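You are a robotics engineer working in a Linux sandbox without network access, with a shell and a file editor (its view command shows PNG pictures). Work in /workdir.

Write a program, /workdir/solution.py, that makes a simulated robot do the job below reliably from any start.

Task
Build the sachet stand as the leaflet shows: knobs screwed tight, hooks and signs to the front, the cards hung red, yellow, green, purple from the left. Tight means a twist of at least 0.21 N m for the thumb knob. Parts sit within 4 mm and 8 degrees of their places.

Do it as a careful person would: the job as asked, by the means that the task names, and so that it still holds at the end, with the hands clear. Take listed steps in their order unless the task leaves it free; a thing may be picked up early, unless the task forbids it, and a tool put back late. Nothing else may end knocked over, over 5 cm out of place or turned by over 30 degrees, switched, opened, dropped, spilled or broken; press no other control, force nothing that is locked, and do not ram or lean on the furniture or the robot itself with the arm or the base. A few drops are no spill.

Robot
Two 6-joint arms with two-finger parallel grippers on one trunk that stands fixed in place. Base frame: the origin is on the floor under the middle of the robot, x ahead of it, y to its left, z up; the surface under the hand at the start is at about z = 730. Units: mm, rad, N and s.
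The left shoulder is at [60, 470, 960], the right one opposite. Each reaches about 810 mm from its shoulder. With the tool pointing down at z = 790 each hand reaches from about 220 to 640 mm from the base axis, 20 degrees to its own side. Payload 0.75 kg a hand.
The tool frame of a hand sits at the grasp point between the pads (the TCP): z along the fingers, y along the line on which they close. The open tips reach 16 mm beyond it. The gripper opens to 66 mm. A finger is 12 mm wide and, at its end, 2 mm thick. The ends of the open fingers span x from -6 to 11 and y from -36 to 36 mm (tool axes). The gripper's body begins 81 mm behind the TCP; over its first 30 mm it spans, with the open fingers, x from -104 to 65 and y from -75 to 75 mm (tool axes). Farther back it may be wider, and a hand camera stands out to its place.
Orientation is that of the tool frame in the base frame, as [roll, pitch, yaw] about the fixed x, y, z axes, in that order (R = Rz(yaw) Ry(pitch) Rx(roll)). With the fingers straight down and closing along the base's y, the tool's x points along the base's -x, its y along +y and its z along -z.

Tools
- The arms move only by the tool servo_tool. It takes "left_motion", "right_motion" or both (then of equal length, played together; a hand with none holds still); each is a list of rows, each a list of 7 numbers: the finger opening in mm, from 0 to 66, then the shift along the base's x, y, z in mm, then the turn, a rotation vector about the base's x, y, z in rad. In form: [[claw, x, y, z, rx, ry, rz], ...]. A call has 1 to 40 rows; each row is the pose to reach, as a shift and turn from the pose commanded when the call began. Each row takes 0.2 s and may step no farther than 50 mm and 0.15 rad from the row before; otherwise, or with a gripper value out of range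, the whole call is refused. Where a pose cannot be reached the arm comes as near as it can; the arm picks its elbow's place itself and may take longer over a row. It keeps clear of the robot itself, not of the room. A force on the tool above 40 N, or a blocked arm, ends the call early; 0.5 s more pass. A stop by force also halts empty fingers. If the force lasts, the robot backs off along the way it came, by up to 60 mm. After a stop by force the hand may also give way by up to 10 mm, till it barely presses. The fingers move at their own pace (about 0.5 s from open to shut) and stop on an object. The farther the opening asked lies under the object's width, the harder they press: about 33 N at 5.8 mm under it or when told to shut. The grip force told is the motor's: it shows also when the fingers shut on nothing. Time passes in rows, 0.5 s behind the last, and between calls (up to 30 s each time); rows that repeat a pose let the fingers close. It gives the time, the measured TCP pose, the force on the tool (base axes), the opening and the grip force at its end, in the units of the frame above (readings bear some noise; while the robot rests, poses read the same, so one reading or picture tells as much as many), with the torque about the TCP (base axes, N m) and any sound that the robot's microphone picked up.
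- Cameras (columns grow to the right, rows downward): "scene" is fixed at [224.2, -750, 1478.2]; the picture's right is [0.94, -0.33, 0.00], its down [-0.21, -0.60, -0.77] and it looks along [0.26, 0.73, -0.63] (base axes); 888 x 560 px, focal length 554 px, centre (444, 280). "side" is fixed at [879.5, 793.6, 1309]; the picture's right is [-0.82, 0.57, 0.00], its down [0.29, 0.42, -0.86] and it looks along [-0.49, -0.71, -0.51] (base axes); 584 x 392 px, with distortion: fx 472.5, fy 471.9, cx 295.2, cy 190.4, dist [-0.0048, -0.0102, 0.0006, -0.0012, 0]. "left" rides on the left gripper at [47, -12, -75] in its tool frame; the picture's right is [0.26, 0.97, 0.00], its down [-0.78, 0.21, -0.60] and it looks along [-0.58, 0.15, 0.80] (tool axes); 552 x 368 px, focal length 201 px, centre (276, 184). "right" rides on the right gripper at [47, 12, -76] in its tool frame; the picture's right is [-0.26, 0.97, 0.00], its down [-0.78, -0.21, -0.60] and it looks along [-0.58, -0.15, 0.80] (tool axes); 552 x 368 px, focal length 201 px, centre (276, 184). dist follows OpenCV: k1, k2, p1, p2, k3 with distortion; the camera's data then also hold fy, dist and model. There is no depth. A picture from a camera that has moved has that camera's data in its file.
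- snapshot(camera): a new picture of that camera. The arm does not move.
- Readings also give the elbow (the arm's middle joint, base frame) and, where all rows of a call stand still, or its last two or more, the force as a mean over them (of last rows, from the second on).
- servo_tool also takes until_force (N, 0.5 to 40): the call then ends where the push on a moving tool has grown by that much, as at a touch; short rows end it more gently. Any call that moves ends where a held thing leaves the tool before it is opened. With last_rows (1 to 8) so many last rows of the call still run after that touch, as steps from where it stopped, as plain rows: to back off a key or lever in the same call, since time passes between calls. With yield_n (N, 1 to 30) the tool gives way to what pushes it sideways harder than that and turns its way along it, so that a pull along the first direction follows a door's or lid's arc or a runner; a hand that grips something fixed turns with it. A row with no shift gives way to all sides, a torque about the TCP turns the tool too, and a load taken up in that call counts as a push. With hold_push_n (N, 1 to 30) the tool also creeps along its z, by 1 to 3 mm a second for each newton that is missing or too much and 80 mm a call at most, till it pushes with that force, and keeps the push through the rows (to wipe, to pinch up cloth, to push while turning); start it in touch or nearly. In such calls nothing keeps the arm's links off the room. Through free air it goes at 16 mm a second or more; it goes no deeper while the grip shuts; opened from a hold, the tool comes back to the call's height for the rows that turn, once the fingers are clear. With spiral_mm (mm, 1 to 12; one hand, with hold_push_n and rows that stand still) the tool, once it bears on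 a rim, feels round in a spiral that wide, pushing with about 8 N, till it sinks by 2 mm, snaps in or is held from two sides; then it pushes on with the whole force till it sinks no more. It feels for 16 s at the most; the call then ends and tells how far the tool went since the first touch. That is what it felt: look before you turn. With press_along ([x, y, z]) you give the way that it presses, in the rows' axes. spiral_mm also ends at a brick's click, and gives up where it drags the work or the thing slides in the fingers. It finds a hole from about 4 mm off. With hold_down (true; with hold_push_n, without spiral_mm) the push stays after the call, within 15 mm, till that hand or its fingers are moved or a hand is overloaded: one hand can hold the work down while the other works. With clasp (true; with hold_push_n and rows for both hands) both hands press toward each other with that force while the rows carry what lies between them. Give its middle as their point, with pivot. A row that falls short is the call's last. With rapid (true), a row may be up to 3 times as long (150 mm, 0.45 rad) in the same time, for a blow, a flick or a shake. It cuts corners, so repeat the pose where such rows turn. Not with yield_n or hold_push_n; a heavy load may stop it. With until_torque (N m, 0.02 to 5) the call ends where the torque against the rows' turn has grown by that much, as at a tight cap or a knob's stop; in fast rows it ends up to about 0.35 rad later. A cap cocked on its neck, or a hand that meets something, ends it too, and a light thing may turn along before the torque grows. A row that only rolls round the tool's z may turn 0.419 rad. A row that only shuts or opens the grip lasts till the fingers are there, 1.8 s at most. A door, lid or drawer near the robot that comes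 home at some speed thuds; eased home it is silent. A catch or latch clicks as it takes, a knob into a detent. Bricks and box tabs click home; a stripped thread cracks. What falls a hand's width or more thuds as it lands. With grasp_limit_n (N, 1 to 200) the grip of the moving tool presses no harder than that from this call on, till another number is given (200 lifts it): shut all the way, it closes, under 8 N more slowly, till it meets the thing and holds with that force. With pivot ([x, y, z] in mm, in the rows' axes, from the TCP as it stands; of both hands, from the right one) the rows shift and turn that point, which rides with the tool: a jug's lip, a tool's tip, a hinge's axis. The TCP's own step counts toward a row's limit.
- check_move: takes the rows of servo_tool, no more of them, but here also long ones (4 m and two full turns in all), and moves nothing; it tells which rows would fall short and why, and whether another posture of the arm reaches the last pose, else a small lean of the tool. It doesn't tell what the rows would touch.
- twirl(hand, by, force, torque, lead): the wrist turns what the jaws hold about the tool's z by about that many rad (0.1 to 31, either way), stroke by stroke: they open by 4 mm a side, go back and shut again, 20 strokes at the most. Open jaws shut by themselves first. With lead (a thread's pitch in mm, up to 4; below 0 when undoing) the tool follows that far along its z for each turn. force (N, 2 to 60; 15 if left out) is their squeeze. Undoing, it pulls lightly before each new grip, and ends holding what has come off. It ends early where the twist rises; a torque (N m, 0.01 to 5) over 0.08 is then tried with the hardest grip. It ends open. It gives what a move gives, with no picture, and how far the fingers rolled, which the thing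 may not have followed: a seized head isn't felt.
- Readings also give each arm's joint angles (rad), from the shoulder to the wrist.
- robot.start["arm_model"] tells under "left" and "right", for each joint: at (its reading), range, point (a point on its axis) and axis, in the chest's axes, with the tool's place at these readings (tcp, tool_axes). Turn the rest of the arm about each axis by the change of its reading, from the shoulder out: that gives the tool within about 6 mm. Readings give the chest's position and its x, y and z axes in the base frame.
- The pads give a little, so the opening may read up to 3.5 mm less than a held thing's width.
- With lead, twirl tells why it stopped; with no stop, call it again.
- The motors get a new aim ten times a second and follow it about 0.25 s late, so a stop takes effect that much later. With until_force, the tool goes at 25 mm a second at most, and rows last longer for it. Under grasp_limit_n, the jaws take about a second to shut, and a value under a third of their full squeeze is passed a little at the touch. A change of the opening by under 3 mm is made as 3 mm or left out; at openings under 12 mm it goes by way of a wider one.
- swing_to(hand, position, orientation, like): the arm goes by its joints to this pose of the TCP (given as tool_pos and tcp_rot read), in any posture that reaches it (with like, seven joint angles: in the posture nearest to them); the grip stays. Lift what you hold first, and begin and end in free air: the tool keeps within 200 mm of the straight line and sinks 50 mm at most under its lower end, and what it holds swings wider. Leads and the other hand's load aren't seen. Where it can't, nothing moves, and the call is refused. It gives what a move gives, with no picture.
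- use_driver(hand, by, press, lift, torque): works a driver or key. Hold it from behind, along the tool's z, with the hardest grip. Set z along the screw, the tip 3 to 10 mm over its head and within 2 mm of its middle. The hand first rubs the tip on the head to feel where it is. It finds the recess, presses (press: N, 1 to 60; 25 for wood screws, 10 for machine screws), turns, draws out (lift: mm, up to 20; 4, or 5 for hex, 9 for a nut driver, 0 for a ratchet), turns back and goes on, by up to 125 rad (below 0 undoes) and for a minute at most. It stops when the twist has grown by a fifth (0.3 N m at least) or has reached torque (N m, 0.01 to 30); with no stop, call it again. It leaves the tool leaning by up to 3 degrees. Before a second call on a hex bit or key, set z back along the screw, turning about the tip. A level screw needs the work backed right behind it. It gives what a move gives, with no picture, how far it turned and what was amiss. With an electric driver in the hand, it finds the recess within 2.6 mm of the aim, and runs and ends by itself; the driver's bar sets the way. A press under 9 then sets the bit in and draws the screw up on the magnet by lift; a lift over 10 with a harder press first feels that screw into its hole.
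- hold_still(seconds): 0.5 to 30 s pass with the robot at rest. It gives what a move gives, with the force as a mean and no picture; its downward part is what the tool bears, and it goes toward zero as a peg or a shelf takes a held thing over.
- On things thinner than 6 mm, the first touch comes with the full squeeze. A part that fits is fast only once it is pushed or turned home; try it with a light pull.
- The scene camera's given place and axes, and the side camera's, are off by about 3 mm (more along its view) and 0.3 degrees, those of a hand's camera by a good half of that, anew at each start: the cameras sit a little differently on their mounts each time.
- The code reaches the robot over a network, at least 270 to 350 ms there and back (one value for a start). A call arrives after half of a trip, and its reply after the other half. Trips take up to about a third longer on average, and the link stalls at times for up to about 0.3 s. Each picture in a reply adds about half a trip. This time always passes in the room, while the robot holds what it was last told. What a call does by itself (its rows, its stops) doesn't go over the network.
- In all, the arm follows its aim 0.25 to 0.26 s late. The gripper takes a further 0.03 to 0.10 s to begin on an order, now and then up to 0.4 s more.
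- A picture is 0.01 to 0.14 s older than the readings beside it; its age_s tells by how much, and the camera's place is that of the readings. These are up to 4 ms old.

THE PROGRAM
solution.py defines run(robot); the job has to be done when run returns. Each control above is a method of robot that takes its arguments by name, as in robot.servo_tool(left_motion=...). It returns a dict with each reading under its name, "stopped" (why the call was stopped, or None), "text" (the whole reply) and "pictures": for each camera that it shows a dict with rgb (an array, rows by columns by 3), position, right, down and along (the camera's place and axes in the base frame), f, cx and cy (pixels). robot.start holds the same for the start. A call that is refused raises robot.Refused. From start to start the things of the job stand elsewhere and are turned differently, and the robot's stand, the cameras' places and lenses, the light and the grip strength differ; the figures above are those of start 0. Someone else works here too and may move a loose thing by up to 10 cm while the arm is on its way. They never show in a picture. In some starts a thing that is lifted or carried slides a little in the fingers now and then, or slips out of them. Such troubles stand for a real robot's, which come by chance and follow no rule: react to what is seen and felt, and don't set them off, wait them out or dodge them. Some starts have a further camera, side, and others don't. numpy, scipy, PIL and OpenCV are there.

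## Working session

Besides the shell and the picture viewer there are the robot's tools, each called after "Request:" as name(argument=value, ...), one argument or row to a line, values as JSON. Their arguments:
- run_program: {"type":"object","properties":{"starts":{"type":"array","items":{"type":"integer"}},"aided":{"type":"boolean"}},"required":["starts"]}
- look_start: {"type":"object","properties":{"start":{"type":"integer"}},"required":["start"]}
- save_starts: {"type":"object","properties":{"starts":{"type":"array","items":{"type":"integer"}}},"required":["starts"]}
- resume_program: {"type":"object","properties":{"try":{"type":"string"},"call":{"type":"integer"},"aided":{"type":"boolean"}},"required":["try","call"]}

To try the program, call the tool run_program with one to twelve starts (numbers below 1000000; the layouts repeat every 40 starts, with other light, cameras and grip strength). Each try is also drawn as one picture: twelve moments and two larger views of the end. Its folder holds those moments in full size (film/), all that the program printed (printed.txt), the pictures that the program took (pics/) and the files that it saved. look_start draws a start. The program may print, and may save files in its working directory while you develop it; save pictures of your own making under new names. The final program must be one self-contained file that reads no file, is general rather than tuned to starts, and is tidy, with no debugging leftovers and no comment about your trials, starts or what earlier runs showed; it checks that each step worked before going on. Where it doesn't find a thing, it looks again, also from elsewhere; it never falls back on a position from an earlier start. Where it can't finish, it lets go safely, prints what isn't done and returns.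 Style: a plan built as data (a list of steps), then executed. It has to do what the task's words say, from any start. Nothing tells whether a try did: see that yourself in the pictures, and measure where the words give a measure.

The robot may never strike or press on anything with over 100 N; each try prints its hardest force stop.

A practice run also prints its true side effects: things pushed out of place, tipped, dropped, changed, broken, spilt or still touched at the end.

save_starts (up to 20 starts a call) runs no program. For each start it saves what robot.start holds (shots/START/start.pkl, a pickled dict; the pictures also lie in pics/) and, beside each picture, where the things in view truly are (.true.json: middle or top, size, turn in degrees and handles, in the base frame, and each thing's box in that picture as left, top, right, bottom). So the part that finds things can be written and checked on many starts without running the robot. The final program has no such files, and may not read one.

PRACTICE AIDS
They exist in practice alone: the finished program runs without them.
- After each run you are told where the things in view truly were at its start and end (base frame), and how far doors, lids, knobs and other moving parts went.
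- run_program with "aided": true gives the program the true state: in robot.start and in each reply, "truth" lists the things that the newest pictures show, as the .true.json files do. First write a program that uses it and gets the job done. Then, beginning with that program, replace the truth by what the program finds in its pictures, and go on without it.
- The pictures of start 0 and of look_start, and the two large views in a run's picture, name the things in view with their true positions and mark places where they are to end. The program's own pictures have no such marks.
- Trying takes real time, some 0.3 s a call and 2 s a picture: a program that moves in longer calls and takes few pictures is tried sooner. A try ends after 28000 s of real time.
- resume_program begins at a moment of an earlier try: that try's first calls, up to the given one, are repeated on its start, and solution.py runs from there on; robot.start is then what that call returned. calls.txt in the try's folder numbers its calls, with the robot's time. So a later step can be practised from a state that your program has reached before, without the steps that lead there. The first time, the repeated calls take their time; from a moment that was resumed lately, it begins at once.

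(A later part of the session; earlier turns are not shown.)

```bash
cd /workdir && cat src/i_find.py src/j_hands.py
```

```text
# ---------------------------------------------------------------- finding things

GAZE = unit([0, -0.33, 1])
VIEWS = [f"view {i}" for i in range(4)]


@dataclass
class Rest:
    """One way for a thing to lie: its turn, the height of its middle over the table, and the doubt about both."""
    attitude: np.ndarray
    height: float
    lift: float = 0.1
    tilts: tuple = (0.05, 0.05)
    yaws: tuple = (-180, 180)


LEVEL = np.eye(3)
RESTS = {
    "foot": [Rest(LEVEL, 25)],
    "left tray": [Rest(LEVEL, 21.5, yaws=(-125, -55))],
    "right tray": [Rest(LEVEL, 19, yaws=(-125, -55))],
    "bar": [Rest(LEVEL, 18, 5, (13, 2.5))],
    "knob": [Rest(LEVEL, 16, 0.3, (0.5, 0.5), (0, 45))],
    "post": [Rest(Rx(np.pi / 2), 14, 4, (2, 3))],
    "plate": [], "header": [], "card": [],
    "hook": [Rest(Rx(rad(12)), 17, 3, (6, 2)), Rest(Ry(rad(95)), 17, 5, (6, 8)), Rest(Ry(rad(-95)), 17, 5, (6, 8))]}


@dataclass(eq=False)
class Guess:
    """A pose on a parent, and its doubt in the axes of another pose; the picture is the one that it was found in."""
    parent: str
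    base: np.ndarray
    doubt: np.ndarray
    about: np.ndarray = field(default_factory=pose)
    picture: Picture = None


def kind_of(name):
    return next((word for word in name.split() if word in RESTS), name)


def middle_of(name):
    points = corners(SHAPES[name].boxes).reshape(-1, 3)
    return (points.min(0) + points.max(0)) / 2


def discrepancy(name, A, B):
    """How far apart two poses put a thing; a knob looks the same turned, and so does a post."""
    probes = corners(SHAPES[name].boxes[:1])[0] if kind_of(name) != "hook" else WIRE
    probes = probes * (Z if kind_of(name) in ("knob", "post") else 1)
    return norm(apply(A, probes) - apply(B, probes), axis=1).max()


def sweep(picture, eye, name, rest, centre, reach):
    """Scores a thing's colours and edges against a picture at every place and yaw of a patch of table; gives the best."""
    shape, middle, back = SHAPES[name], middle_of(name), inv(eye)
    size = norm(corners(shape.boxes)[..., :2] - middle[:2], axis=2).max()
    step = float(np.clip(size / 25 + 1.2, 2.5, 9))
    grid = np.stack(np.meshgrid(*(np.arange(-r, r + 1, step) for r in np.broadcast_to(reach, 2)), [0]), -1).reshape(-1, 3)
    shifts, centre = (grid @ back[:3, :3].T).astype(np.float32), np.r_[centre[:2], TABLE + rest.height]
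    scale = max(0.6 * step * picture.f / norm(centre - eye[:3, 3]), 1.3)
    kinds, paints = np.unique(shape.samples[:, 12].astype(int)), np.unique(shape.spots[:, 6].astype(int))
    nearness = np.exp(-0.5 * (np.arange(256) / 4 / scale) ** 2) - 0.35
    layers = [(100 * nearness).astype(np.int8)[picture.edge_distance(MATERIALS[m], b)] for m in kinds for b in range(DIRECTIONS)]
    layers += [(100 * cv2.dilate(picture.material(MATERIALS[m]), None) - 60).astype(np.int8) for m in paints]
    layers = np.pad(np.stack(layers) * (picture.blocked == 0), ((0, 0), (1, 1), (1, 1)))
    (width, height), random, found = picture.size + 2, np.random.default_rng(0), []

    def read(points, alive, layer_at):
        points = points.astype(np.float32) + shifts[alive, None]
        u, v = (points[..., k] / np.maximum(points[..., 2], 10) for k in (0, 1))
        column = np.clip(u * picture.f + picture.centre[0] + 1.5, 0, width - 1).astype(np.int32)
        row = np.clip(v * picture.f + picture.centre[1] + 1.5, 0, height - 1).astype(np.int32)
        return layers.ravel()[(layer_at(u, v) * height + row) * width + column] / 100

    for yaw in np.arange(*rad(rest.yaws), 1.4 * step / size):
        R = Rz(yaw) @ rest.attitude
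        T = pose(centre - R @ middle, R)
        C, alive, scores = back @ T, np.arange(len(grid)), np.zeros(len(grid))
        spots, s = shape.turned_to(inv(C)[:3, 3]), facing(picture, name, shape, C)
        if len(spots):
            scores += 0.6 * read(apply(C, spots[:, :3]), alive, lambda u, v: len(kinds) * DIRECTIONS + np.searchsorted(paints, spots[:, 6])).mean(1)
            alive = np.flatnonzero(scores > min(scores.max() - 0.2, np.percentile(scores, 97)))
        s = s.only(~hidden(inv(C)[:3, 3], s.points, shape.solids))
        s = s.only(random.permutation(len(s.points))[:130])
        weights = s.weights * np.where(s.outline, 1, 0.4)
        for some in (slice(20), slice(20, None)):
            t = (s.tangents[some] @ C[:3, :3].T * s.sides[some, None]).astype(np.float32).T
            first = np.searchsorted(kinds, s.materials[some]) * DIRECTIONS
            bins = lambda u, v: (np.arctan2(u * t[2] - t[0], t[1] - v * t[2]) * DIRECTIONS / 2 / np.pi + DIRECTIONS + 0.5).astype(np.int32)
            scores[alive] += read(apply(C, s.points[some]), alive, lambda u, v: first + bins(u, v) % DIRECTIONS) @ weights[some] / weights.sum()
            alive = alive[np.argsort(-scores[alive])[:len(alive) // 6 + 60]]
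        found += [(scores[i], shifted(T, grid[i])) for i in alive[:40]]
    return found, step, size


class Finding(Cell):
    refound = None

    def park(self, hand):
        """Takes a hand out of the other's way."""
        T = leaning((260, -400 * SIDE[hand], 1060))
        if norm(self.arms[hand].true_pose()[:3, 3] - T[:3, 3]) > 60:
            self.travel(hand, T)

    def strain(self, hand, T, gap, obstacles):
        """How ill a tool pose suits an arm; infinite where the arm cannot take it. The fingertips may come close."""
        arm = self.arms[hand]
        q = arm.solve(T)
        if joint_room(q) < 0.04 or q[2] < 0.42:
            return np.inf
        room = separation(arm.boxes(q, gap), obstacles)
        room[:2 * len(FINGER)] += np.tile([4, 2, 0, 0, 0], 2)
        if room.min() < 3:
            return np.inf
        cramped = 40 * max(0.3 - joint_room(q), 0) + 25 * max(0.95 - q[2], 0) + 10 * max(0.45 - q[4], 0)
        return cramped + 0.6 * max(14 - room[len(FINGER) * 2:].min(), 0) + 0.4 * max(8 - room.min(), 0)

    def vantage(self, point, distance, used=(), hands=HANDS, wish=-Z):
        """Takes a hand's camera to where it sees a point from a direction not yet used; gives the hand and that direction."""
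        options = []
        for hand in hands:
            arm, mount = self.arms[hand], self.estimate.frames[hand].base
            ray = mount[:3, :3] @ GAZE
            for tilt, toward in [(0, 0), *((t, a) for t in (18, 35, 50) for a in range(0, 360, 45))]:
                way = Rz(rad(toward)) @ Ry(-rad(tilt)) @ -Z
                for roll in rad(np.arange(0, 360, 30)):
                    R = turn(roll * way) @ Rotation.align_vectors([way], [ray])[0].as_matrix()
                    T = pose(point - distance * way - R @ mount[:3, 3], R)
                    q = arm.solve(T)
                    repeat = sum(max(40 - angle_between(way, other), 0) for other in used)
                    if joint_room(q) > 0.1:
                        options.append((0.3 * angle_between(way, wish) + repeat + 3 * np.abs(q - arm.q).max(), hand, T, way))
        obstacles = {hand: self.obstacles(hand, [OTHER[hand]]) for hand in hands}
        best = np.inf, None, None, None
        for cost, hand, T, way in sorted(options, key=lambda option: option[0]):
            arm = self.arms[hand]
            if cost < best[0] and self.clearance(hand, [arm.solve(T)], obstacles[hand])[0] > 35:
                best = min(best, (cost + self.strain(hand, T, arm.gap, obstacles[hand]), hand, T, way), key=lambda option: option[0])
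        _, hand, T, way = best
        if hand is None:
            raise Trouble("no camera gets a view there")
        self.park(OTHER[hand])
        self.travel(hand, T)
        return hand, way

    def keep(self, picture):
        """Holds on to a picture for later searches; a hand's picture gets a frame of its own, where its camera was."""
        if picture.name in HANDS:
            names = [view.name for view in self.views if view.name not in self.grey]
            name = next((n for n in VIEWS if n not in names), None) or names[0]
            self.estimate.put(name, picture.name, np.eye(4), np.zeros(6))
            self.estimate.attach(name, None)
            picture.name = name
        self.views = [view for view in self.views if view.name != picture.name] + [picture]
        self.look(picture.name, self.things(), picture)

    def view(self, point, distance, used=(), hands=HANDS, wish=-Z):
        hand, way = self.vantage(point, distance, used, hands, wish)
        self.keep(self.snap(hand))
        return way

    def lineage(self, name):
        """A thing and what it rests on, from the table up."""
        parent = self.estimate.frames[name].parent
        return (self.lineage(parent) if parent in SHAPES else []) + [name]

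    def surroundings(self, name):
        return np.concatenate([TRUNK, *(placed(self.pose(n), SHAPES[n].boxes) for n in self.things() if name not in self.lineage(n))])

    def guesses(self, picture, name, centre, reach):
        """The likeliest few poses of a thing that differ from each other and leave room for the other things."""
        others, middle, found, out = self.surroundings(name), middle_of(name), [], []
        for rest in RESTS[kind_of(name)]:
            poses, step, size = sweep(picture, self.pose(picture.name), name, rest, centre, reach)
            doubt, about = np.r_[0.6 * step, 0.6 * step, rest.lift, rad(rest.tilts), step / size], pose(middle, rest.attitude.T)
            found += [(score, Guess(None, T, doubt, about, picture), 3 * step, step + rest.lift) for score, T in poses]
        for score, guess, apart, overlap in sorted(found, key=lambda f: -f[0])[:400]:
            if len(out) < 4 and score > 0.05 and all(discrepancy(name, guess.base, other.base) > apart for other in out):
                if separation(placed(guess.base, SHAPES[name].boxes), others).min() > -2 - overlap:
                    out.append(guess)
        return out

    def evidence(self, picture, name, fit):
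        """How well a picture bears a thing out by its edges and colours: above zero for it, below against it."""
        colours = self.estimate.likeness(picture, name, fit.step)
        weight = min(len(colours), 8)
        share = (12 * fit.support[name] + weight * colours.sum() / max(len(colours), 1)) / (12 + weight)
        return (share - 0.6) * np.sqrt(fit.counts[name])

    def judge(self, name, guess):
        """Takes a guess for true and fits it to the kept pictures; gives what each of them says to it."""
        estimate, verdicts = self.estimate, []
        estimate.put(name, guess.parent, guess.base, np.zeros(6), SHAPES[name])
        estimate.loosen(name, guess.doubt, guess.about)
        if guess.picture in self.views:
            estimate.ride(name, guess.picture.name)
        for picture in sorted(self.views[::-1], key=lambda view: view is not guess.picture):
            fit = estimate.fit(picture, [name])
            verdicts.append(self.evidence(picture, name, fit) * (0.6 if picture.name in self.grey else 1))
            if verdicts[-1] > 0:
                estimate.accept(fit)
            elif sum(verdicts) < -1:
                break
        return np.array(verdicts)

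    def decide(self, name, guesses, enough):
        """Keeps the guess that two pictures bear out better than any rival. Gives the best guess's pose, and if it was kept."""
        estimate, trials = self.estimate, []
        if name not in estimate.frames:
            estimate.put(name, None, np.eye(4), np.zeros(6), SHAPES[name])
            estimate.frames[name].shown = False
        before = estimate.save()
        for guess in list(guesses):
            verdicts = self.judge(name, guess)
            if not guess.parent and separation(placed(self.pose(name), SHAPES[name].boxes), self.surroundings(name)).min() < -6:
                verdicts = np.array([-2.0])
            trials.append((verdicts.sum() + 1.5 * bool(guess.parent), (verdicts > 0.3).sum(), self.pose(name), estimate.save()))
            estimate.restore(before)
            if verdicts.sum() < -1:
                guesses.remove(guess)
        merit, witnesses, T, after = max(trials, key=lambda trial: trial[0], default=(0, 0, None, None))
        rivals = [m for m, _, U, _ in trials if 9 < discrepancy(name, T, U)
                  and separation(placed(T, SHAPES[name].boxes), placed(U, SHAPES[name].boxes)).min() < 0]
        kept = merit > enough and witnesses > (enough > 2) and merit - max(rivals, default=0) > enough / 4
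        if kept:
            estimate.restore(after)
        return (T if merit > 1 else None), kept

    def locate(self, name, centre, reach, seats=()):
        """Finds a thing in one of some seats or anywhere in a patch of table, looking from elsewhere as long as in doubt."""
        guesses, searched, used = list(seats), [], []
        size = np.ptp(corners(SHAPES[name].boxes).reshape(-1, 3), axis=0).max()
        for attempt in range(6):
            best, kept = self.decide(name, guesses, 3.5) if attempt == 0 and seats else (None, False)
            if not kept:
                for view in self.views[::-1]:
                    if view not in searched and (size > 250 or view.name not in self.grey) and len(guesses) < 10:
                        guesses += self.guesses(view, name, centre, reach)
                        searched.append(view)
                best, kept = self.decide(name, guesses, 3.5 if attempt < 4 else 2)
            if kept:
                return
            aim = np.r_[centre[:2] + 0.5 * np.multiply(reach, ring(0, 0, attempt > 0, 3)[attempt % 3]), TABLE]
            aim = aim if best is None else apply(best, middle_of(name))
            used.append(self.view(aim, 240 + 0.5 * size if best is not None else 400, used, self.free_hands()))
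        raise Trouble(f"the {name} is not to be seen")

    def free_hands(self):
        return [hand for hand in HANDS if not self.arms[hand].held]

    def suspect(self, picture, name, doubt, about):
        """Adds much doubt about a thing where it then fits a picture clearly better, as it does when it has shifted."""
        plain, before = self.estimate.fit(picture, [name]), self.estimate.save()
        self.estimate.loosen(name, doubt, about)
        if self.estimate.fit(picture, [name], 2).merit < max(plain.merit + 0.08, 0.55):
            self.estimate.restore(before)

    def verify(self, hand, name, marks, doubt):
        """Looks at a thing among its neighbours and makes sure that it is there."""
        picture, T = self.snap(hand), self.pose(name)
        self.suspect(picture, name, doubt, pose(middle_of(name), T[:3, :3].T))
        self.look(hand, marks, picture)
        if self.evidence(picture, name, self.estimate.fit(picture, [name])) < -1.2 and name != self.refound:
            raise Lost(name)
        self.refound = None

    def settle_on_tray(self, name):
        for tray in ("left tray", "right tray"):
            point = apply(self.estimate.relative(name, tray), middle_of(name)) - SHAPES[tray].boxes[0, 0]
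            if name not in BASES and not self.estimate.frames[name].parent and np.all(np.abs(point[:2]) < SHAPES[tray].boxes[0, 4, :2]):
                self.estimate.attach(name, tray)

    def refind(self, name):
        """Looks afresh for a thing, and for what it lay on, around the place where it was last known."""
        self.views = []
        for camera in sorted(set(self.grey) - set(HANDS)):
            self.keep(self.snap(camera))
        self.view(apply(self.pose(name), middle_of(name)), 340, (), self.free_hands())
        for thing in self.lineage(name):
            frame = self.estimate.frames[thing]
            seat = Guess(frame.parent, frame.base, spread(2, 1, 1, 2))
            self.locate(thing, apply(self.pose(thing), middle_of(thing)), 130, [seat])
        self.settle_on_tray(name)
        self.refound = name


# ---------------------------------------------------------------- the first look round

POST_RACK = [Guess("left tray", pose((x, 0, 8)), spread(0.4, 0.5, 0.1, 1)) for x in (-35, 35)]
HOOK_RACK = [Guess("left tray", pose((-30 + 48 * i, -155, 22), Rx(rad(3))), spread(0.4, 1.5, 0.4, 2)) for i in range(4)]
CARD_RACK = [Guess("right tray", pose((x, 125, 8)), spread(0.5, 1, 0.1, 1)) for x in (-96, -32, 32, 96)]
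SIGN_RACKS = {name: [Guess("right tray", pose((0, y, 8)), spread(0.4, 1, 0.1, 0.4))] for name, y in (("plate", -90), ("header", 0))}
TABLE_TOP = boxes_from([((150, 1200), (-1500, 1500), (TABLE - 60, TABLE))])
UNSEEN = boxes_from([((230, 1200), (-1500, 1500), (TABLE, 965)), ((560, 1200), (-1500, 1500), (TABLE, 1040))])
BASES = {"right tray": ((450, -380), (170, 230)), "left tray": ((450, 280), (170, 230)), "foot": ((450, -50), (210, 260))}


class Survey(Finding):
    def spot_on(self, name, x, y):
        return apply(self.pose(name), (x, y, 8))

    def survey(self):
        """Finds the trays and the foot, then the parts, then the table's edge."""
        self.fixed, self.views = np.concatenate([TABLE_TOP, UNSEEN]), []
        for camera, data in self.robot.start["pictures"].items():
            if camera not in HANDS:
                self.keep(self.picture(camera, data))
        for name, (centre, reach) in BASES.items():
            self.decide(name, [g for view in self.views for g in self.guesses(view, name, np.array(centre), reach)], 1.5)
        for hand, arm in self.arms.items():
            self.slide(hand, shifted(arm.true_pose(), (1065 - arm.true_pose()[2, 3]) * Z), 30)
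        for (name, (centre, reach)), hands in zip(BASES.items(), (["right"], ["left"], HANDS)):
            known = name in self.things()
            self.view(apply(self.pose(name), middle_of(name)) if known else np.r_[centre, TABLE], 420, (), hands)
            self.locate(name, np.array(centre), reach, [Guess(None, self.pose(name), spread(12, 0.05, 0.1, 2))] if known else [])
        self.find_edge()
        self.survey_right_tray()
        self.survey_left_tray()
        for name in self.things():
            self.settle_on_tray(name)

    def find_edge(self):
        """Finds where the table ends before the trays, and keeps the arms from the leaflet and the rest of the table."""
        trays = np.array([corners(placed(self.pose(n), SHAPES[n].boxes[:1]))[0] for n in ("left tray", "right tray")])
        front, back, middle = trays[..., 0].min(), trays[..., 0].max(), trays[..., 1].mean()
        guesses = [Guess(None, pose((front - d, middle, TABLE)), [9, 0, 0.3, 0, 0, 0.01]) for d in (20, 45, 70)]
        before, trials = self.estimate.save(), []
        for guess in guesses:
            trials.append((self.judge("edge", guess).sum(), self.pose("edge")[0, 3]))
            self.estimate.restore(before)
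        merit, edge = max(trials)
        self.edge = min(edge, front - 10) if merit > 2 else front - 15
        self.fixed = np.concatenate([TABLE_TOP, boxes_from([
            ((back + 40, 1200), (middle - 280, middle + 280), (TABLE, 1020)), ((back + 170, 1200), (-1500, 1500), (TABLE, 1500)),
            ((edge, 1200), (-1500, trays[..., 1].min() - 70), (TABLE, 930)), ((edge, 1200), (trays[..., 1].max() + 260, 1500), (TABLE, 1100))])])

    def survey_right_tray(self):
        centre = self.spot_on("right tray", 0, 20)
        self.view(self.spot_on("right tray", 0, 90) + 60 * Z, 300, (), ["right"], X - Z)
        for name, seats in SIGN_RACKS.items():
            self.locate(name, centre, 200, seats)
        for colour in COLOURS:
            self.locate(colour + " card", centre, 200, CARD_RACK)

    def survey_left_tray(self):
        way = self.view(self.spot_on("left tray", 30, -130), 300, (), ["left"])
        self.view(self.spot_on("left tray", -30, -130), 320, [way], ["left"])
        for i, seat in enumerate(POST_RACK, 1):
            self.locate(f"post {i}", self.spot_on("left tray", 0, -60), 200, [seat])
        loose = [i for i, seat in enumerate(HOOK_RACK, 1) if not self.decide(f"hook {i}", [seat], 3.5)[1]]
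        for i in (1, 2):
            self.locate(f"knob {i}", self.spot_on("left tray", 90, -30), 120)
        self.locate("bar", self.spot_on("left tray", -70, -110), (190, 120))
        for i in loose:
            self.locate(f"hook {i}", apply(self.pose("left tray") @ HOOK_RACK[i - 1].base, middle_of("hook 1")), 120, [HOOK_RACK[i - 1]])


# ---------------------------------------------------------------- taking hold and letting go

PAD, STANDOFF = np.array([2.5, 0, 5.0]), 27.0


def grip_at(point, closing, approach):
    """The tool's pose in a thing's frame, with the middle of the pads at that point."""
    y, z = unit(closing), unit(approach)
    R = np.c_[np.cross(y, z), y, z]
    return pose(point - R @ PAD, R)


def backed(T, distance):
    return T @ pose((0, 0, -distance))


class Hands(Survey):
    def near(self, name, radius=260):
        """The things around one thing, itself first."""
        middle = self.pose(name)[:3, 3]
        return [name] + [n for n in self.things() if n != name and norm(self.pose(n)[:2, 3] - middle[:2]) < radius]

    def reach_for(self, hand, name, grip, opening):
        """Brings the open fingers round a thing."""
        arm = self.arms[hand]
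        arm.opening = opening
        self.travel(hand, within_reach(hand, backed(self.pose(name) @ grip, 2 * STANDOFF)))
        self.verify(hand, name, self.near(name), spread(10, 2, 1, 6))
        self.slide(hand, backed(self.pose(name) @ grip, STANDOFF))
        self.look(hand, self.near(name))
        self.settle(hand, backed(self.pose(name) @ grip, STANDOFF), tolerance(2, 5, 2, axis=arm.true_pose()[:3, 2]), PAD, 2)
        self.slide(hand, self.pose(name) @ grip, 8)
        self.settle(hand, self.pose(name) @ grip, tolerance(1.3, 1.5, 2, axis=arm.true_pose()[:3, 2]), PAD, 3)

    def back_off(self, hand):
        """Draws the open fingers straight back from a thing, and then a little farther."""
        start = self.arms[hand].true_pose()
        far = self.arms[hand].solve(within_reach(hand, backed(start, 1.8 * STANDOFF)))
        path = self.line(hand, backed(start, STANDOFF), 9)
        self.follow(hand, path + list(np.linspace(path[-1], far, 3)[1:]) * bool(joint_room(far) > 0))

    def take(self, hand, name, grip, kind):
        """Closes the fingers on a thing; from then on it rides with the tool, flat between the pads."""
        arm, estimate = self.arms[hand], self.estimate
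        self.reach_for(hand, name, grip.skew @ grip.pose, kind.opening + 2 * norm((grip.skew @ grip.pose - grip.pose)[:3, 3]))
        self.fingers(hand, 0)
        if not max(kind.width - 3.6, 0.4 * kind.width) < arm.gap < kind.width + 2.5:
            raise Lost(name, "is not between the fingers")
        estimate.frames[name].base = estimate.frames[name].base @ grip.skew
        estimate.attach(name, arm.tool)
        arm.held, arm.grasp = name, arm.gap
        self.align_with_pads(hand, grip.pose)

    def align_with_pads(self, hand, grip):
        arm, estimate = self.arms[hand], self.estimate
        name, pads = arm.held, pose(PAD)
        estimate.loosen(name, [0.5, 3, 0.5, rad(5), rad(1.2), rad(5)], grip @ pads)
        for _ in range(2):
            off = inv(pads) @ estimate.relative(name, arm.tool) @ grip @ pads
            A = np.zeros((6, len(estimate.P)))
            A[:, estimate.frames[name].columns] = adjoint(inv(grip @ pads))
            estimate.observe(A[1::2], -np.r_[off[:3, 3], rotvec(off[:3, :3])][1::2], [0.25, rad(0.7), rad(0.7)])

    def tool_for(self, hand, T):
        """The tool's pose at which the held thing has this pose."""
        arm = self.arms[hand]
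        return T @ inv(self.estimate.relative(arm.held, arm.tool))
```

```bash
cd /workdir && cat src/l_seat.py src/m_ways.py src/n_bar.py src/o_knobs.py src/p_cards.py
```

```text
# ---------------------------------------------------------------- putting a held part into its seat

@dataclass
class Seat:
    """Where a part belongs on another, and how it finds its way in. Vectors are in the part's axes.

    The part comes down tilted so that its leading corner enters first, a little inside the hole. It is then rubbed
    toward that corner of the hole and from side to side until it drops in.
    """
    on: str
    place: np.ndarray
    depth: float
    corner: tuple = (0, 0, 0)
    tilt: tuple = (0, 0)
    inset: tuple = (0, 0)
    slide: tuple = (0, 0)
    rub: tuple = (3, 3)
    press: float = 4.0
    force: float = 7.0
    aim: float = 0.8
    dip: float = 1.5
    toll: float = 0.0
    play: tuple = (0.5, 1.5, 0.2, 1.5)
    skill: str = "insert"

    def frame(self, estimate):
        return estimate.pose(self.on) @ self.place

    def approach(self, height, tilted=1.0, inset=1.0):
        """The part's pose against its seated one, with its leading corner at that height above the rim."""
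        toward = np.sign(self.corner[:2])
        R = turn(tilted * rad([-self.tilt[1] * toward[1], self.tilt[0] * toward[0], 0]))
        return pose(np.r_[-inset * toward * self.inset, self.depth + height] + self.corner - R @ self.corner, R)


class Seating(FootWork):
    def held_point(self, hand, point):
        arm = self.arms[hand]
        return apply(self.estimate.relative(arm.held, arm.tool), point)

    def offset(self, name, seat):
        """How far a part's leading corner is from its place, in the part's axes."""
        return apply(inv(seat.frame(self.estimate)) @ self.pose(name), seat.corner) - seat.corner

    def swayed(self, hand, q, point, shift):
        """Readings at which the wrist alone has moved a point of the tool sideways."""
        J = jacobian(hand, q, apply(forward(hand, q), point))[[0, 1, 5], 3:] * [[1], [1], [60]]
        return q + np.r_[0, 0, 0, np.linalg.solve(J.T @ J + 400 * np.eye(3), J.T @ np.r_[shift[:2], 0])]

    def feel_in(self, hand, seat, rounds=2.5):
        """Lands the part on the rim and rubs it about."""
        arm, frame, point = self.arms[hand], seat.frame(self.estimate), self.held_point(hand, seat.corner)
        axes, start = frame[:3, :2], self.offset(arm.held, seat)[2] - seat.depth
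        drop = lambda height: arm.solve(self.tool_for(hand, frame @ seat.approach(height)))
        path = [arm.q + drop(height) - drop(start) for height in np.linspace(start, min(start - 2, -seat.dip), 4)[1:]]
        landed = path[-1]
        path += [landed] * 2
        for share in np.linspace(0, 1, int(8 * rounds) + 1)[1:]:
            angle = 2 * np.pi * rounds * share
            shift = np.sign(seat.corner[:2]) * seat.slide * share + np.sqrt(share) * np.multiply(seat.rub, [np.cos(angle), np.sin(angle)])
            path.append(self.swayed(hand, landed, point, axes @ shift))
        path += [self.swayed(hand, landed, point, axes @ (np.sign(seat.corner[:2]) * seat.slide))] * 2
        force = np.r_[0, 0, 0, 0.4, np.linspace(0.8, 1.2, len(path) - 4)] * seat.press
        self.urge(hand, path, np.outer(force, arm.pressing(point, -Z)))

    def push_home(self, hand, seat, way, force, rock=1.5):
        """Brings the part upright over the middle of its seat, then pushes it down by that much, rocking a little."""
        arm = self.arms[hand]
        now, sunk, count = arm.true_pose(), self.sunk(hand, seat), int(way / 3) + 1
        upright = self.tool_for(hand, seat.frame(self.estimate) @ seat.approach(-sunk, 0, 0))
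        path = [arm.solve(between(now, upright, share, PAD)) for share in (0.5, 1, 1)]
        path += [arm.solve(shifted(upright, -Z * way * (i + 1) / count)) for i in range(count)]
        path += [self.swayed(hand, path[-1], PAD, shift) for shift in ring(0, 0, rock, 5)] + path[-1:]
        forces = np.r_[[0.5 * seat.press] * 3, np.linspace(seat.press, force, count), [force] * 6]
        self.urge(hand, path, np.outer(forces, arm.pressing(PAD, -Z)))

    def watch(self, hand, names, cameras=("scene", "side")):
        """Looks at a held part, which may have slid, and at its surroundings; with the hand's camera and the fixed ones."""
        name, picture = self.arms[hand].held, self.snap(hand)
        pads = inv(self.estimate.relative(name, self.arms[hand].tool)) @ pose(PAD)
        self.estimate.loosen(name, [0.6, 0.1, 0.6, rad(0.15), rad(1.2), rad(0.15)], pads)
        self.suspect(picture, name, [4, 0.2, 4, rad(0.5), rad(7), rad(0.5)], pads)
        names = [name, *(n for n in names if n != name)]
        self.look(hand, names, picture)
        for camera in cameras:
            if camera in self.grey:
                self.look(camera, names)

    def hover(self, hand, seat, height, marks=None, error=(0, 0)):
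        """Holds the part just above the rim, as well aimed as the joints allow."""
        arm = self.arms[hand]
        for cameras in (("scene", "side"), (), ()):
            self.watch(hand, marks or self.near(seat.on, 160), cameras)
            goal = self.tool_for(hand, seat.frame(self.estimate) @ seat.approach(height) @ pose((*error, 0)))
            point, within = self.held_point(hand, seat.corner), tolerance(seat.aim, 2.5, 0.9)
            if arm.fewest_joints(goal, point, within)[1] < 1.4:
                return
            self.settle(hand, goal, within, point, 3)

    def sunk(self, hand, seat):
        return seat.depth - self.offset(self.arms[hand].held, seat)[2]

    def lift(self, hand, snug, beyond=12.0):
        """Raises the held part; while it is still snug in a seat, in short pulls, so that it does not wedge."""
        arm = self.arms[hand]
        start, last, rock, up = arm.true_pose(), -9.0, 1.0, self.pose(arm.held)[:3, 2]
        up = up if snug and angle_between(up, Z) < 6 else Z
        for _ in range(int(snug / 12) + 8):
            risen = arm.true_pose()[2, 3] - start[2, 3]
            if risen > snug - 4:
                if risen < snug + beyond - 6:
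                    clear = self.line(hand, shifted(start, max(snug + 6, risen + 6) * up), 8)
                    far = arm.solve(within_reach(hand, shifted(start, max(snug + beyond, risen + 12) * up), 600))
                    self.follow(hand, clear + [far] * bool(joint_room(far) > 0))
                return
            rock, last = (1.0 if risen > last + 3 else min(rock + 1.5, 6)), risen
            path = self.line(hand, shifted(start, (risen + (14 if rock == 1 else 8)) * up), 4)
            path += path[-1:] * 4 * (rock > 1)
            path = [self.swayed(hand, q, PAD, shift) for q, shift in zip(path, ring(0, 0, rock, len(path)))] + path[-1:]
            self.urge(hand, path, arm.pressing(PAD, (0.5 + rock) * Z))
        self.rest(hand)
        raise Trouble(f"the {arm.held} is stuck")

    def press_in(self, hand, seat):
        """Pushes a part that has found its seat all the way home; tells whether it got there."""
        slow = 0
        while slow < (3 if self.sunk(hand, seat) > 5 else 1) and self.sunk(hand, seat) > 0.5:
            before = self.sunk(hand, seat)
            way = np.clip(seat.depth - before, 1, 4 if slow else 5 if before < 4 else 8 if before < 20 else 14)
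            self.push_home(hand, seat, way, seat.force, 1.5 + 1.5 * slow)
            if self.sunk(hand, seat) > seat.depth - 2.5:
                return True
            slow = slow + 1 if self.sunk(hand, seat) < before + 2.5 else 0
        return False

    def insert(self, hand, seat):
        """Puts the held part into its seat, or lifts it out and tries again."""
        self.travel(hand, self.tool_for(hand, seat.frame(self.estimate) @ seat.approach(20)))
        for attempt in range(6):
            self.hover(hand, seat, 5)
            self.feel_in(hand, seat)
            if self.press_in(hand, seat):
                self.rest(hand)
                self.watch(hand, self.near(seat.on, 160), ())
                if self.sunk(hand, seat) > max(seat.depth - 4, 0.6 * seat.depth):
                    return
            self.lift(hand, self.sunk(hand, seat))
        raise Trouble(f"the {self.arms[hand].held} does not go in")

    def set_down(self, hand, seat):
        """Lowers the held part onto a flat place until it bears on it."""
        arm = self.arms[hand]
        self.travel(hand, self.tool_for(hand, seat.frame(self.estimate) @ seat.approach(20)))
        self.watch(hand, self.near(arm.held))
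        self.urge(hand, self.line(hand, self.tool_for(hand, seat.frame(self.estimate) @ seat.approach(-2)), 4))
        self.rest(hand)

    def let_go(self, hand, seat, opening):
        """Leaves the held part in its seat, and sees that it sits there."""
        self.fingers(hand, opening)
        name = self.release(hand, seat.on)
        self.estimate.put(name, seat.on, inv(self.pose(seat.on)) @ seat.frame(self.estimate), np.zeros(6))
        self.estimate.loosen(name, spread(*seat.play), pose(seat.corner))
        self.back_off(hand)
        self.verify(hand, name, self.near(name, 200), spread(4, 5))
        if np.any(np.abs(self.offset(name, seat)) > 3.5 + 2 * spread(*seat.play)[:3]):
            raise Trouble(f"the {name} does not sit in its place")


# ---------------------------------------------------------------- how each part is held and where it may go

@dataclass
class Grip:
    """The tool's pose on a part. Taking the part may tip it by the skew."""
    cost: float
    pose: np.ndarray
    skew: np.ndarray = field(default_factory=pose)


def grips_about(points, closings, leans, toll=0.08, short=0.0):
    """The fingers lean about the line on which they close, above zero with the camera on top, and stop short of a point."""
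    return [Grip(toll * abs(lean) + 3 * (lean < 0) + extra, backed(grip_at(point, closing, turn(rad(lean) * closing) @ -Z), short))
            for *point, extra in points for closing in closings for lean in leans]


@dataclass
class Kind:
    grips: list
    width: float
    opening: float
    snug: float


CARD_GRIPS = grips_about([(-13, 0, 145, 0), (13, 0, 145, 0)], (Y, -Y), (0, 20, 32, 44))
KINDS = {
    "plate": Kind(grips_about([(0, 0, 42, 0)], (Y, -Y), (0, 15, 30, 45, -20)), 4, 24, 14),
    "header": Kind(grips_about([(0, 0, 52, 0)], (Y, -Y), (0, 15, 30, 45, -20)), 4, 24, 14),
    "post": Kind(grips_about([(0, 0, 100, 0), (0, 0, 125, 2)], (X, Y, -X, -Y), (55, 70, 82), 0), 20, 38, 42),
    "bar": Kind(grips_about([(0, 0, 12, 0), (0, 0, 15, 4), (-30, 0, 13, 6), (30, 0, 13, 6), (-60, 0, 13, 18), (60, 0, 13, 18)],
                            (Y, -Y), (0, 12, 24, 34, -12, -24, -34)), 34, 52, 0),
    "knob": Kind(grips_about([(0, 0, 13.5, 0)], np.c_[ring(0, 0, 1, 8), np.zeros(8)], (0, 18, 32, 45, 58, -22, -38)), 27.7, 46, 0),
    "hook": Kind(grips_about([(0, 0, 14, 0)], (X, -X), (0, 15, 30, 42, -20))
                 + grips_about([(0, 0, 10, 20)], (Y, -Y), (0, 25, 42, -25, -44), short=13.5), 14, 28, 12),
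    "card": Kind(CARD_GRIPS + [Grip(grip.cost + 12, grip.pose, pose(R=Rx(rad(3)))) for grip in CARD_GRIPS], 1.5, 20, 30)}


def socket_seats(side):
    return [Seat("foot", flat(*SOCKETS[side], 8, k * np.pi / 2), 42, (10, 10, 0), (2, 2), (1.5, 1.5), (4, 4), (2, 2)) for k in range(4)]


def hole_seat(on, x, y, z):
    return Seat(on, pose((x, y, z)), 12, (3.5, 3.5, -12), (2, 2), (0.3, 0.3), (0.5, 0.5), (2, 2), dip=4, play=(0.5, 3, 0.4, 2))


PLATE_SEAT = Seat("foot", pose((0, HOLDER_Y, 8)), 10.5, (35, 0, 0), (3, 0), (2.5, 0), (6, 0), (0, 6))


class Ways(Seating):
    def free_places(self, name, count=150):
        """Seats on the table and on the trays where a part stands clear of everything else."""
        trays, seats = [(inv(self.pose(n)), SHAPES[n].boxes[0]) for n in ("left tray", "right tray")], []
        obstacles, boxes = np.concatenate([self.surroundings(name), self.fixed]), SHAPES[name].boxes.copy()
        boxes[:, 4] += [10, 10, -1.5]
        for x, y, yaw in self.random.uniform((self.edge + 45, -500, -np.pi), (600, 600, np.pi), (4000, 3)):
            raised = any(np.all(np.abs(apply(back, (x, y, 0)) - box[0])[:2] < box[4, :2] - 30) for back, box in trays)
            T = flat(x, y, TABLE + 8 * raised - corners(SHAPES[name].boxes)[..., 2].min(), yaw)
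            if len(seats) < count and separation(placed(T, boxes), obstacles, 1).min() > 0:
                seats.append(Seat("left tray", inv(self.pose("left tray")) @ T, 0, toll=8, play=(3, 5, 3, 3), skill="set_down"))
        return seats

    def fitness(self, name, T, free, holds, taking):
        """The strain of each of these (hand, grip) on a part between one pose and another, where it has come free."""
        kind, out = KINDS[kind_of(name)], {}
        obstacles = {hand: self.obstacles(hand, [name, OTHER[hand]]) for hand in HANDS}
        for hand, number in holds:
            grip = kind.grips[number]
            held, cost = grip.skew @ grip.pose if taking else grip.pose, 0.0
            for share, tool in ((1, T @ held), (0.3, backed(T @ held, STANDOFF + 3)), (0.3, free @ held)):
                cost += share * self.strain(hand, tool, kind.opening, obstacles[hand]) if cost < np.inf else 0
            if cost < np.inf:
                out[hand, number] = cost
        return out

    def way_for(self, name, free, goals, relays, shunned):
        """The cheapest row of (hand, grip, seat) that takes a part to one of its goals, by way of a relay if that is better."""
        def at(seat, holds):
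            T = seat.frame(self.estimate)
            return self.fitness(name, T, T @ seat.approach(22), holds, False)

        def cheapest(first, second, seat):
            legs = [(first[hold] + strain + grips[hold[1]].cost + seat.toll, [(*hold, seat)]) for hold, strain in second.items() if hold in first]
            return min(legs, key=cost_of, default=(np.inf, []))

        grips, cost_of = KINDS[kind_of(name)].grips, lambda way: way[0]
        every = [(hand, number) for hand in HANDS for number in range(len(grips))]
        start = {hold: cost + 10 * shunned.count((name, *hold)) for hold, cost in self.fitness(name, self.pose(name), free, every, True).items()}
        ends = [(seat, at(seat, every)) for seat in goals]
        best = min((cheapest(start, end, seat) for seat, end in ends), key=cost_of)
        for relay in relays(name) if best[0] > 14 else ():
            there = cheapest(start, at(relay, start), relay)
            if there[0] + 10 < best[0]:
                again = at(relay, {hold for _, end in ends for hold in end})
                onward = min((cheapest(again, end, seat) for seat, end in ends), key=cost_of)
                best = min(best, (there[0] + 10 + onward[0], there[1] + onward[1]), key=cost_of)
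        return best


# ---------------------------------------------------------------- the cross bar

STUD_LENGTH = STUD_TOP - POST_LENGTH


class Studs(Seat):
    """The bar's seat on the two studs as they stand; the hole that is its leading corner lies right over its stud."""

    def frame(self, estimate):
        foot = estimate.pose("foot")
        tops = sorted((apply(estimate.relative(f"post {i}", "foot"), (0, 0, STUD_TOP)) for i in (1, 2)), key=lambda p: p[0])
        R = Rz(np.arctan2(*(tops[1] - tops[0])[1::-1]))
        return foot @ pose(np.r_[tops[int(self.corner[0] > 0)][:2], self.place[2, 3]] - R @ self.corner, R)


def stud_seat(x, tilt=2.5):
    return Studs("foot", pose((0, SOCKETS[0][1], 8 + POST_LENGTH)), STUD_LENGTH, (x, 0, 0), (tilt, 0), rub=(6, 6), dip=4,
                 play=(2, 0.3, 0.3, 0.6), skill="lay_bar")


class BarWork(Ways):
    def lay_bar(self, hand, seat):
        """Threads the bar on one stud, then on the other, and lowers it. It pivots in the fingers, which the camera sees."""
        self.travel(hand, self.tool_for(hand, seat.frame(self.estimate) @ seat.approach(18)))
        ends = [x for x, _ in SOCKETS[::-1]]
        for attempt in range(12):
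            threaded = [x for x in ends if self.sunk(hand, stud_seat(x)) > 4.5]
            if len(threaded) == 2:
                self.press_in(hand, stud_seat(ends[0], 0))
                self.watch(hand, ["foot"], ())
                if min(self.sunk(hand, stud_seat(x)) for x in ends) > STUD_LENGTH - 5:
                    return self.rest(hand)
                continue
            seat = stud_seat(-threaded[0], -3.5) if threaded else stud_seat(ends[0])
            free = [f"post {i}" for i in (1, 2) if all(self.estimate.relative(f"post {i}", "foot")[0, 3] * x < 0 for x in threaded)]
            if attempt:
                self.slide(hand, self.tool_for(hand, seat.frame(self.estimate) @ seat.approach(8)), 4)
            self.hover(hand, seat, 4, ["foot", "plate", *free])
            self.feel_in(hand, seat)
            self.watch(hand, ["foot"], ("scene",))
        raise Trouble("the bar does not go onto the studs")


# ---------------------------------------------------------------- the knobs

PITCH, LEAD_IN, THREAD, TIGHT, TWIST_RATE = 1.25, 5.0, 6.9, 0.42, 0.75


def knob_seats(post):
    return [Seat(post, flat(0, 0, STUD_TOP - LEAD_IN, k * np.pi / 4), LEAD_IN, rub=(3.5, 3.5), press=3, dip=3, force=5,
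                 play=(0.5, 1, 1.5, 4)) for k in range(8)]


class KnobWork(BarWork):
    def knob_gap(self, name):
        return self.estimate.relative(name, "bar")[2, 3] - BAR_THICKNESS

    def straddle(self, name):
        """Puts the fingers of the better placed hand round a knob, on its axis and with the wrist wound back."""
        frame = self.estimate.frames[name]
        frame.base = frame.base @ pose(R=Rotation.align_vectors([self.pose(name)[2, :3]], [Z])[0].as_matrix())
        height = 20.0 - self.knob_gap(name)
        options = []
        for hand in HANDS:
            obstacles = self.obstacles(hand, [name, OTHER[hand]])
            for grip in (pose((0, 0, height), Rz(k * np.pi / 4) @ DOWN) for k in range(8)):
                q = self.arms[hand].solve(self.pose(name) @ grip)
                options.append((self.strain(hand, self.pose(name) @ grip, 42, obstacles) + 40 * abs(SIDE[hand] * q[5] + 2.42), hand, grip))
        cost, hand, grip = min(options, key=lambda option: option[0])
        if cost == np.inf:
            raise Trouble(f"no hand can turn the {name}")
        self.park(OTHER[hand])
        self.reach_for(hand, name, grip, 42)
        return hand

    def screw(self, name):
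        """Spins a knob down in long strokes of the wrist, then tightens it in short steps to a measured twist."""
        hand = self.straddle(name)
        arm = self.arms[hand]
        start, wound = arm.q[5], lambda: SIDE[hand] * (arm.q[5] - start)
        room = (HIGHEST[5] - 0.12 - SIDE[hand] * start) // (np.pi / 4) * np.pi / 4
        for stroke in range(16):
            if not 24 < self.fingers(hand, 0) < 31:
                raise Trouble(f"the fingers did not close on the {name}")
            free = min((self.knob_gap(name) - 0.55) / PITCH * 2 * np.pi, THREAD / PITCH * 2 * np.pi - stroke * room)
            if free > 0.5:
                self.roll(hand, min(free, room), until_torque=0.2)
            for _ in range(30):
                if arm.twist >= TIGHT or wound() > room - 0.07:
                    break
                self.roll(hand, min(np.clip((TIGHT + 0.05 - abs(arm.twist)) / TWIST_RATE, 0.04, 0.39), room - wound()))
            twist = arm.twist
            if twist > 0.15:
                self.roll(hand, -twist / STIFFNESS[5] * 1000)
            self.fingers(hand, 42)
            if twist >= TIGHT:
                self.back_off(hand)
                return hand
            self.roll(hand, -np.round(wound() / (np.pi / 4)) * np.pi / 4)
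            self.estimate.loosen(name, spread(0.1, 0.1, 1.2, 10))
            self.look(hand, [name, "bar"])
        raise Trouble(f"the {name} does not get tight")


# ---------------------------------------------------------------- the cards

HANG_Y, HANGING, THREADING = -36.0, 137.7, 130.5


class Wire(Seat):
    """A card's seat on a hook: it hangs plumb, halfway along the wire."""

    def frame(self, estimate):
        hole = apply(estimate.pose(self.on), self.place[:3, 3])
        return flat(*hole[:2], hole[2] - HANGING, yaw_of(estimate.pose("bar")))

    def approach(self, height, *_):
        return pose((0, WIRE[2, 1] - HANG_Y - height - 6, WIRE[2, 2] - WIRE[1, 2] + HANGING - THREADING))


def card_seat(hook, y=HANG_Y):
    place = pose((0, y, np.interp(y, WIRE[::-1, 1], WIRE[::-1, 2])))
    return Wire(hook, place, 0, (0, 0, HANGING), play=(3, 2, 1, 6), skill="hang")


class CardWork(KnobWork):
    def on_wire(self, hand, hook, y, rise=HANGING - THREADING):
        """The tool's pose with the held card at that place along a hook's wire, raised so that the wire is in mid hole."""
        return self.tool_for(hand, shifted(card_seat(hook, y).frame(self.estimate), rise * Z))

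    def hang(self, hand, seat):
        """Runs the card's hole along the wire from its tip, then lowers the card until it nearly hangs."""
        hook, tip, marks, point = seat.on, WIRE[2, 1], self.near(seat.on, 200), self.held_point(hand, (0, 0, THREADING))
        self.travel(hand, self.on_wire(hand, hook, tip - 28))
        self.watch(hand, marks)
        self.slide(hand, self.on_wire(hand, hook, tip - 9), 6)
        self.watch(hand, marks, ())
        self.settle(hand, self.on_wire(hand, hook, tip - 9), tolerance(1.8, 4, 3, axis=self.pose("bar")[:3, 1]), point, 3)
        self.follow(hand, [self.arms[hand].solve(self.on_wire(hand, hook, y)) for y in np.linspace(tip - 4, HANG_Y, 9)])
        self.watch(hand, marks)
        self.settle(hand, self.on_wire(hand, hook, HANG_Y, 1.5), tolerance(1.5, 2.5, 3), point, 2)

    def unhang(self, hand, hook):
        now = apply(self.estimate.relative(self.arms[hand].held, hook), (0, 0, THREADING))[1]
        places = np.r_[now, np.arange(now, WIRE[2, 1] - 28, -5)]
        self.follow(hand, [self.arms[hand].solve(self.on_wire(hand, hook, y)) for y in places])
```

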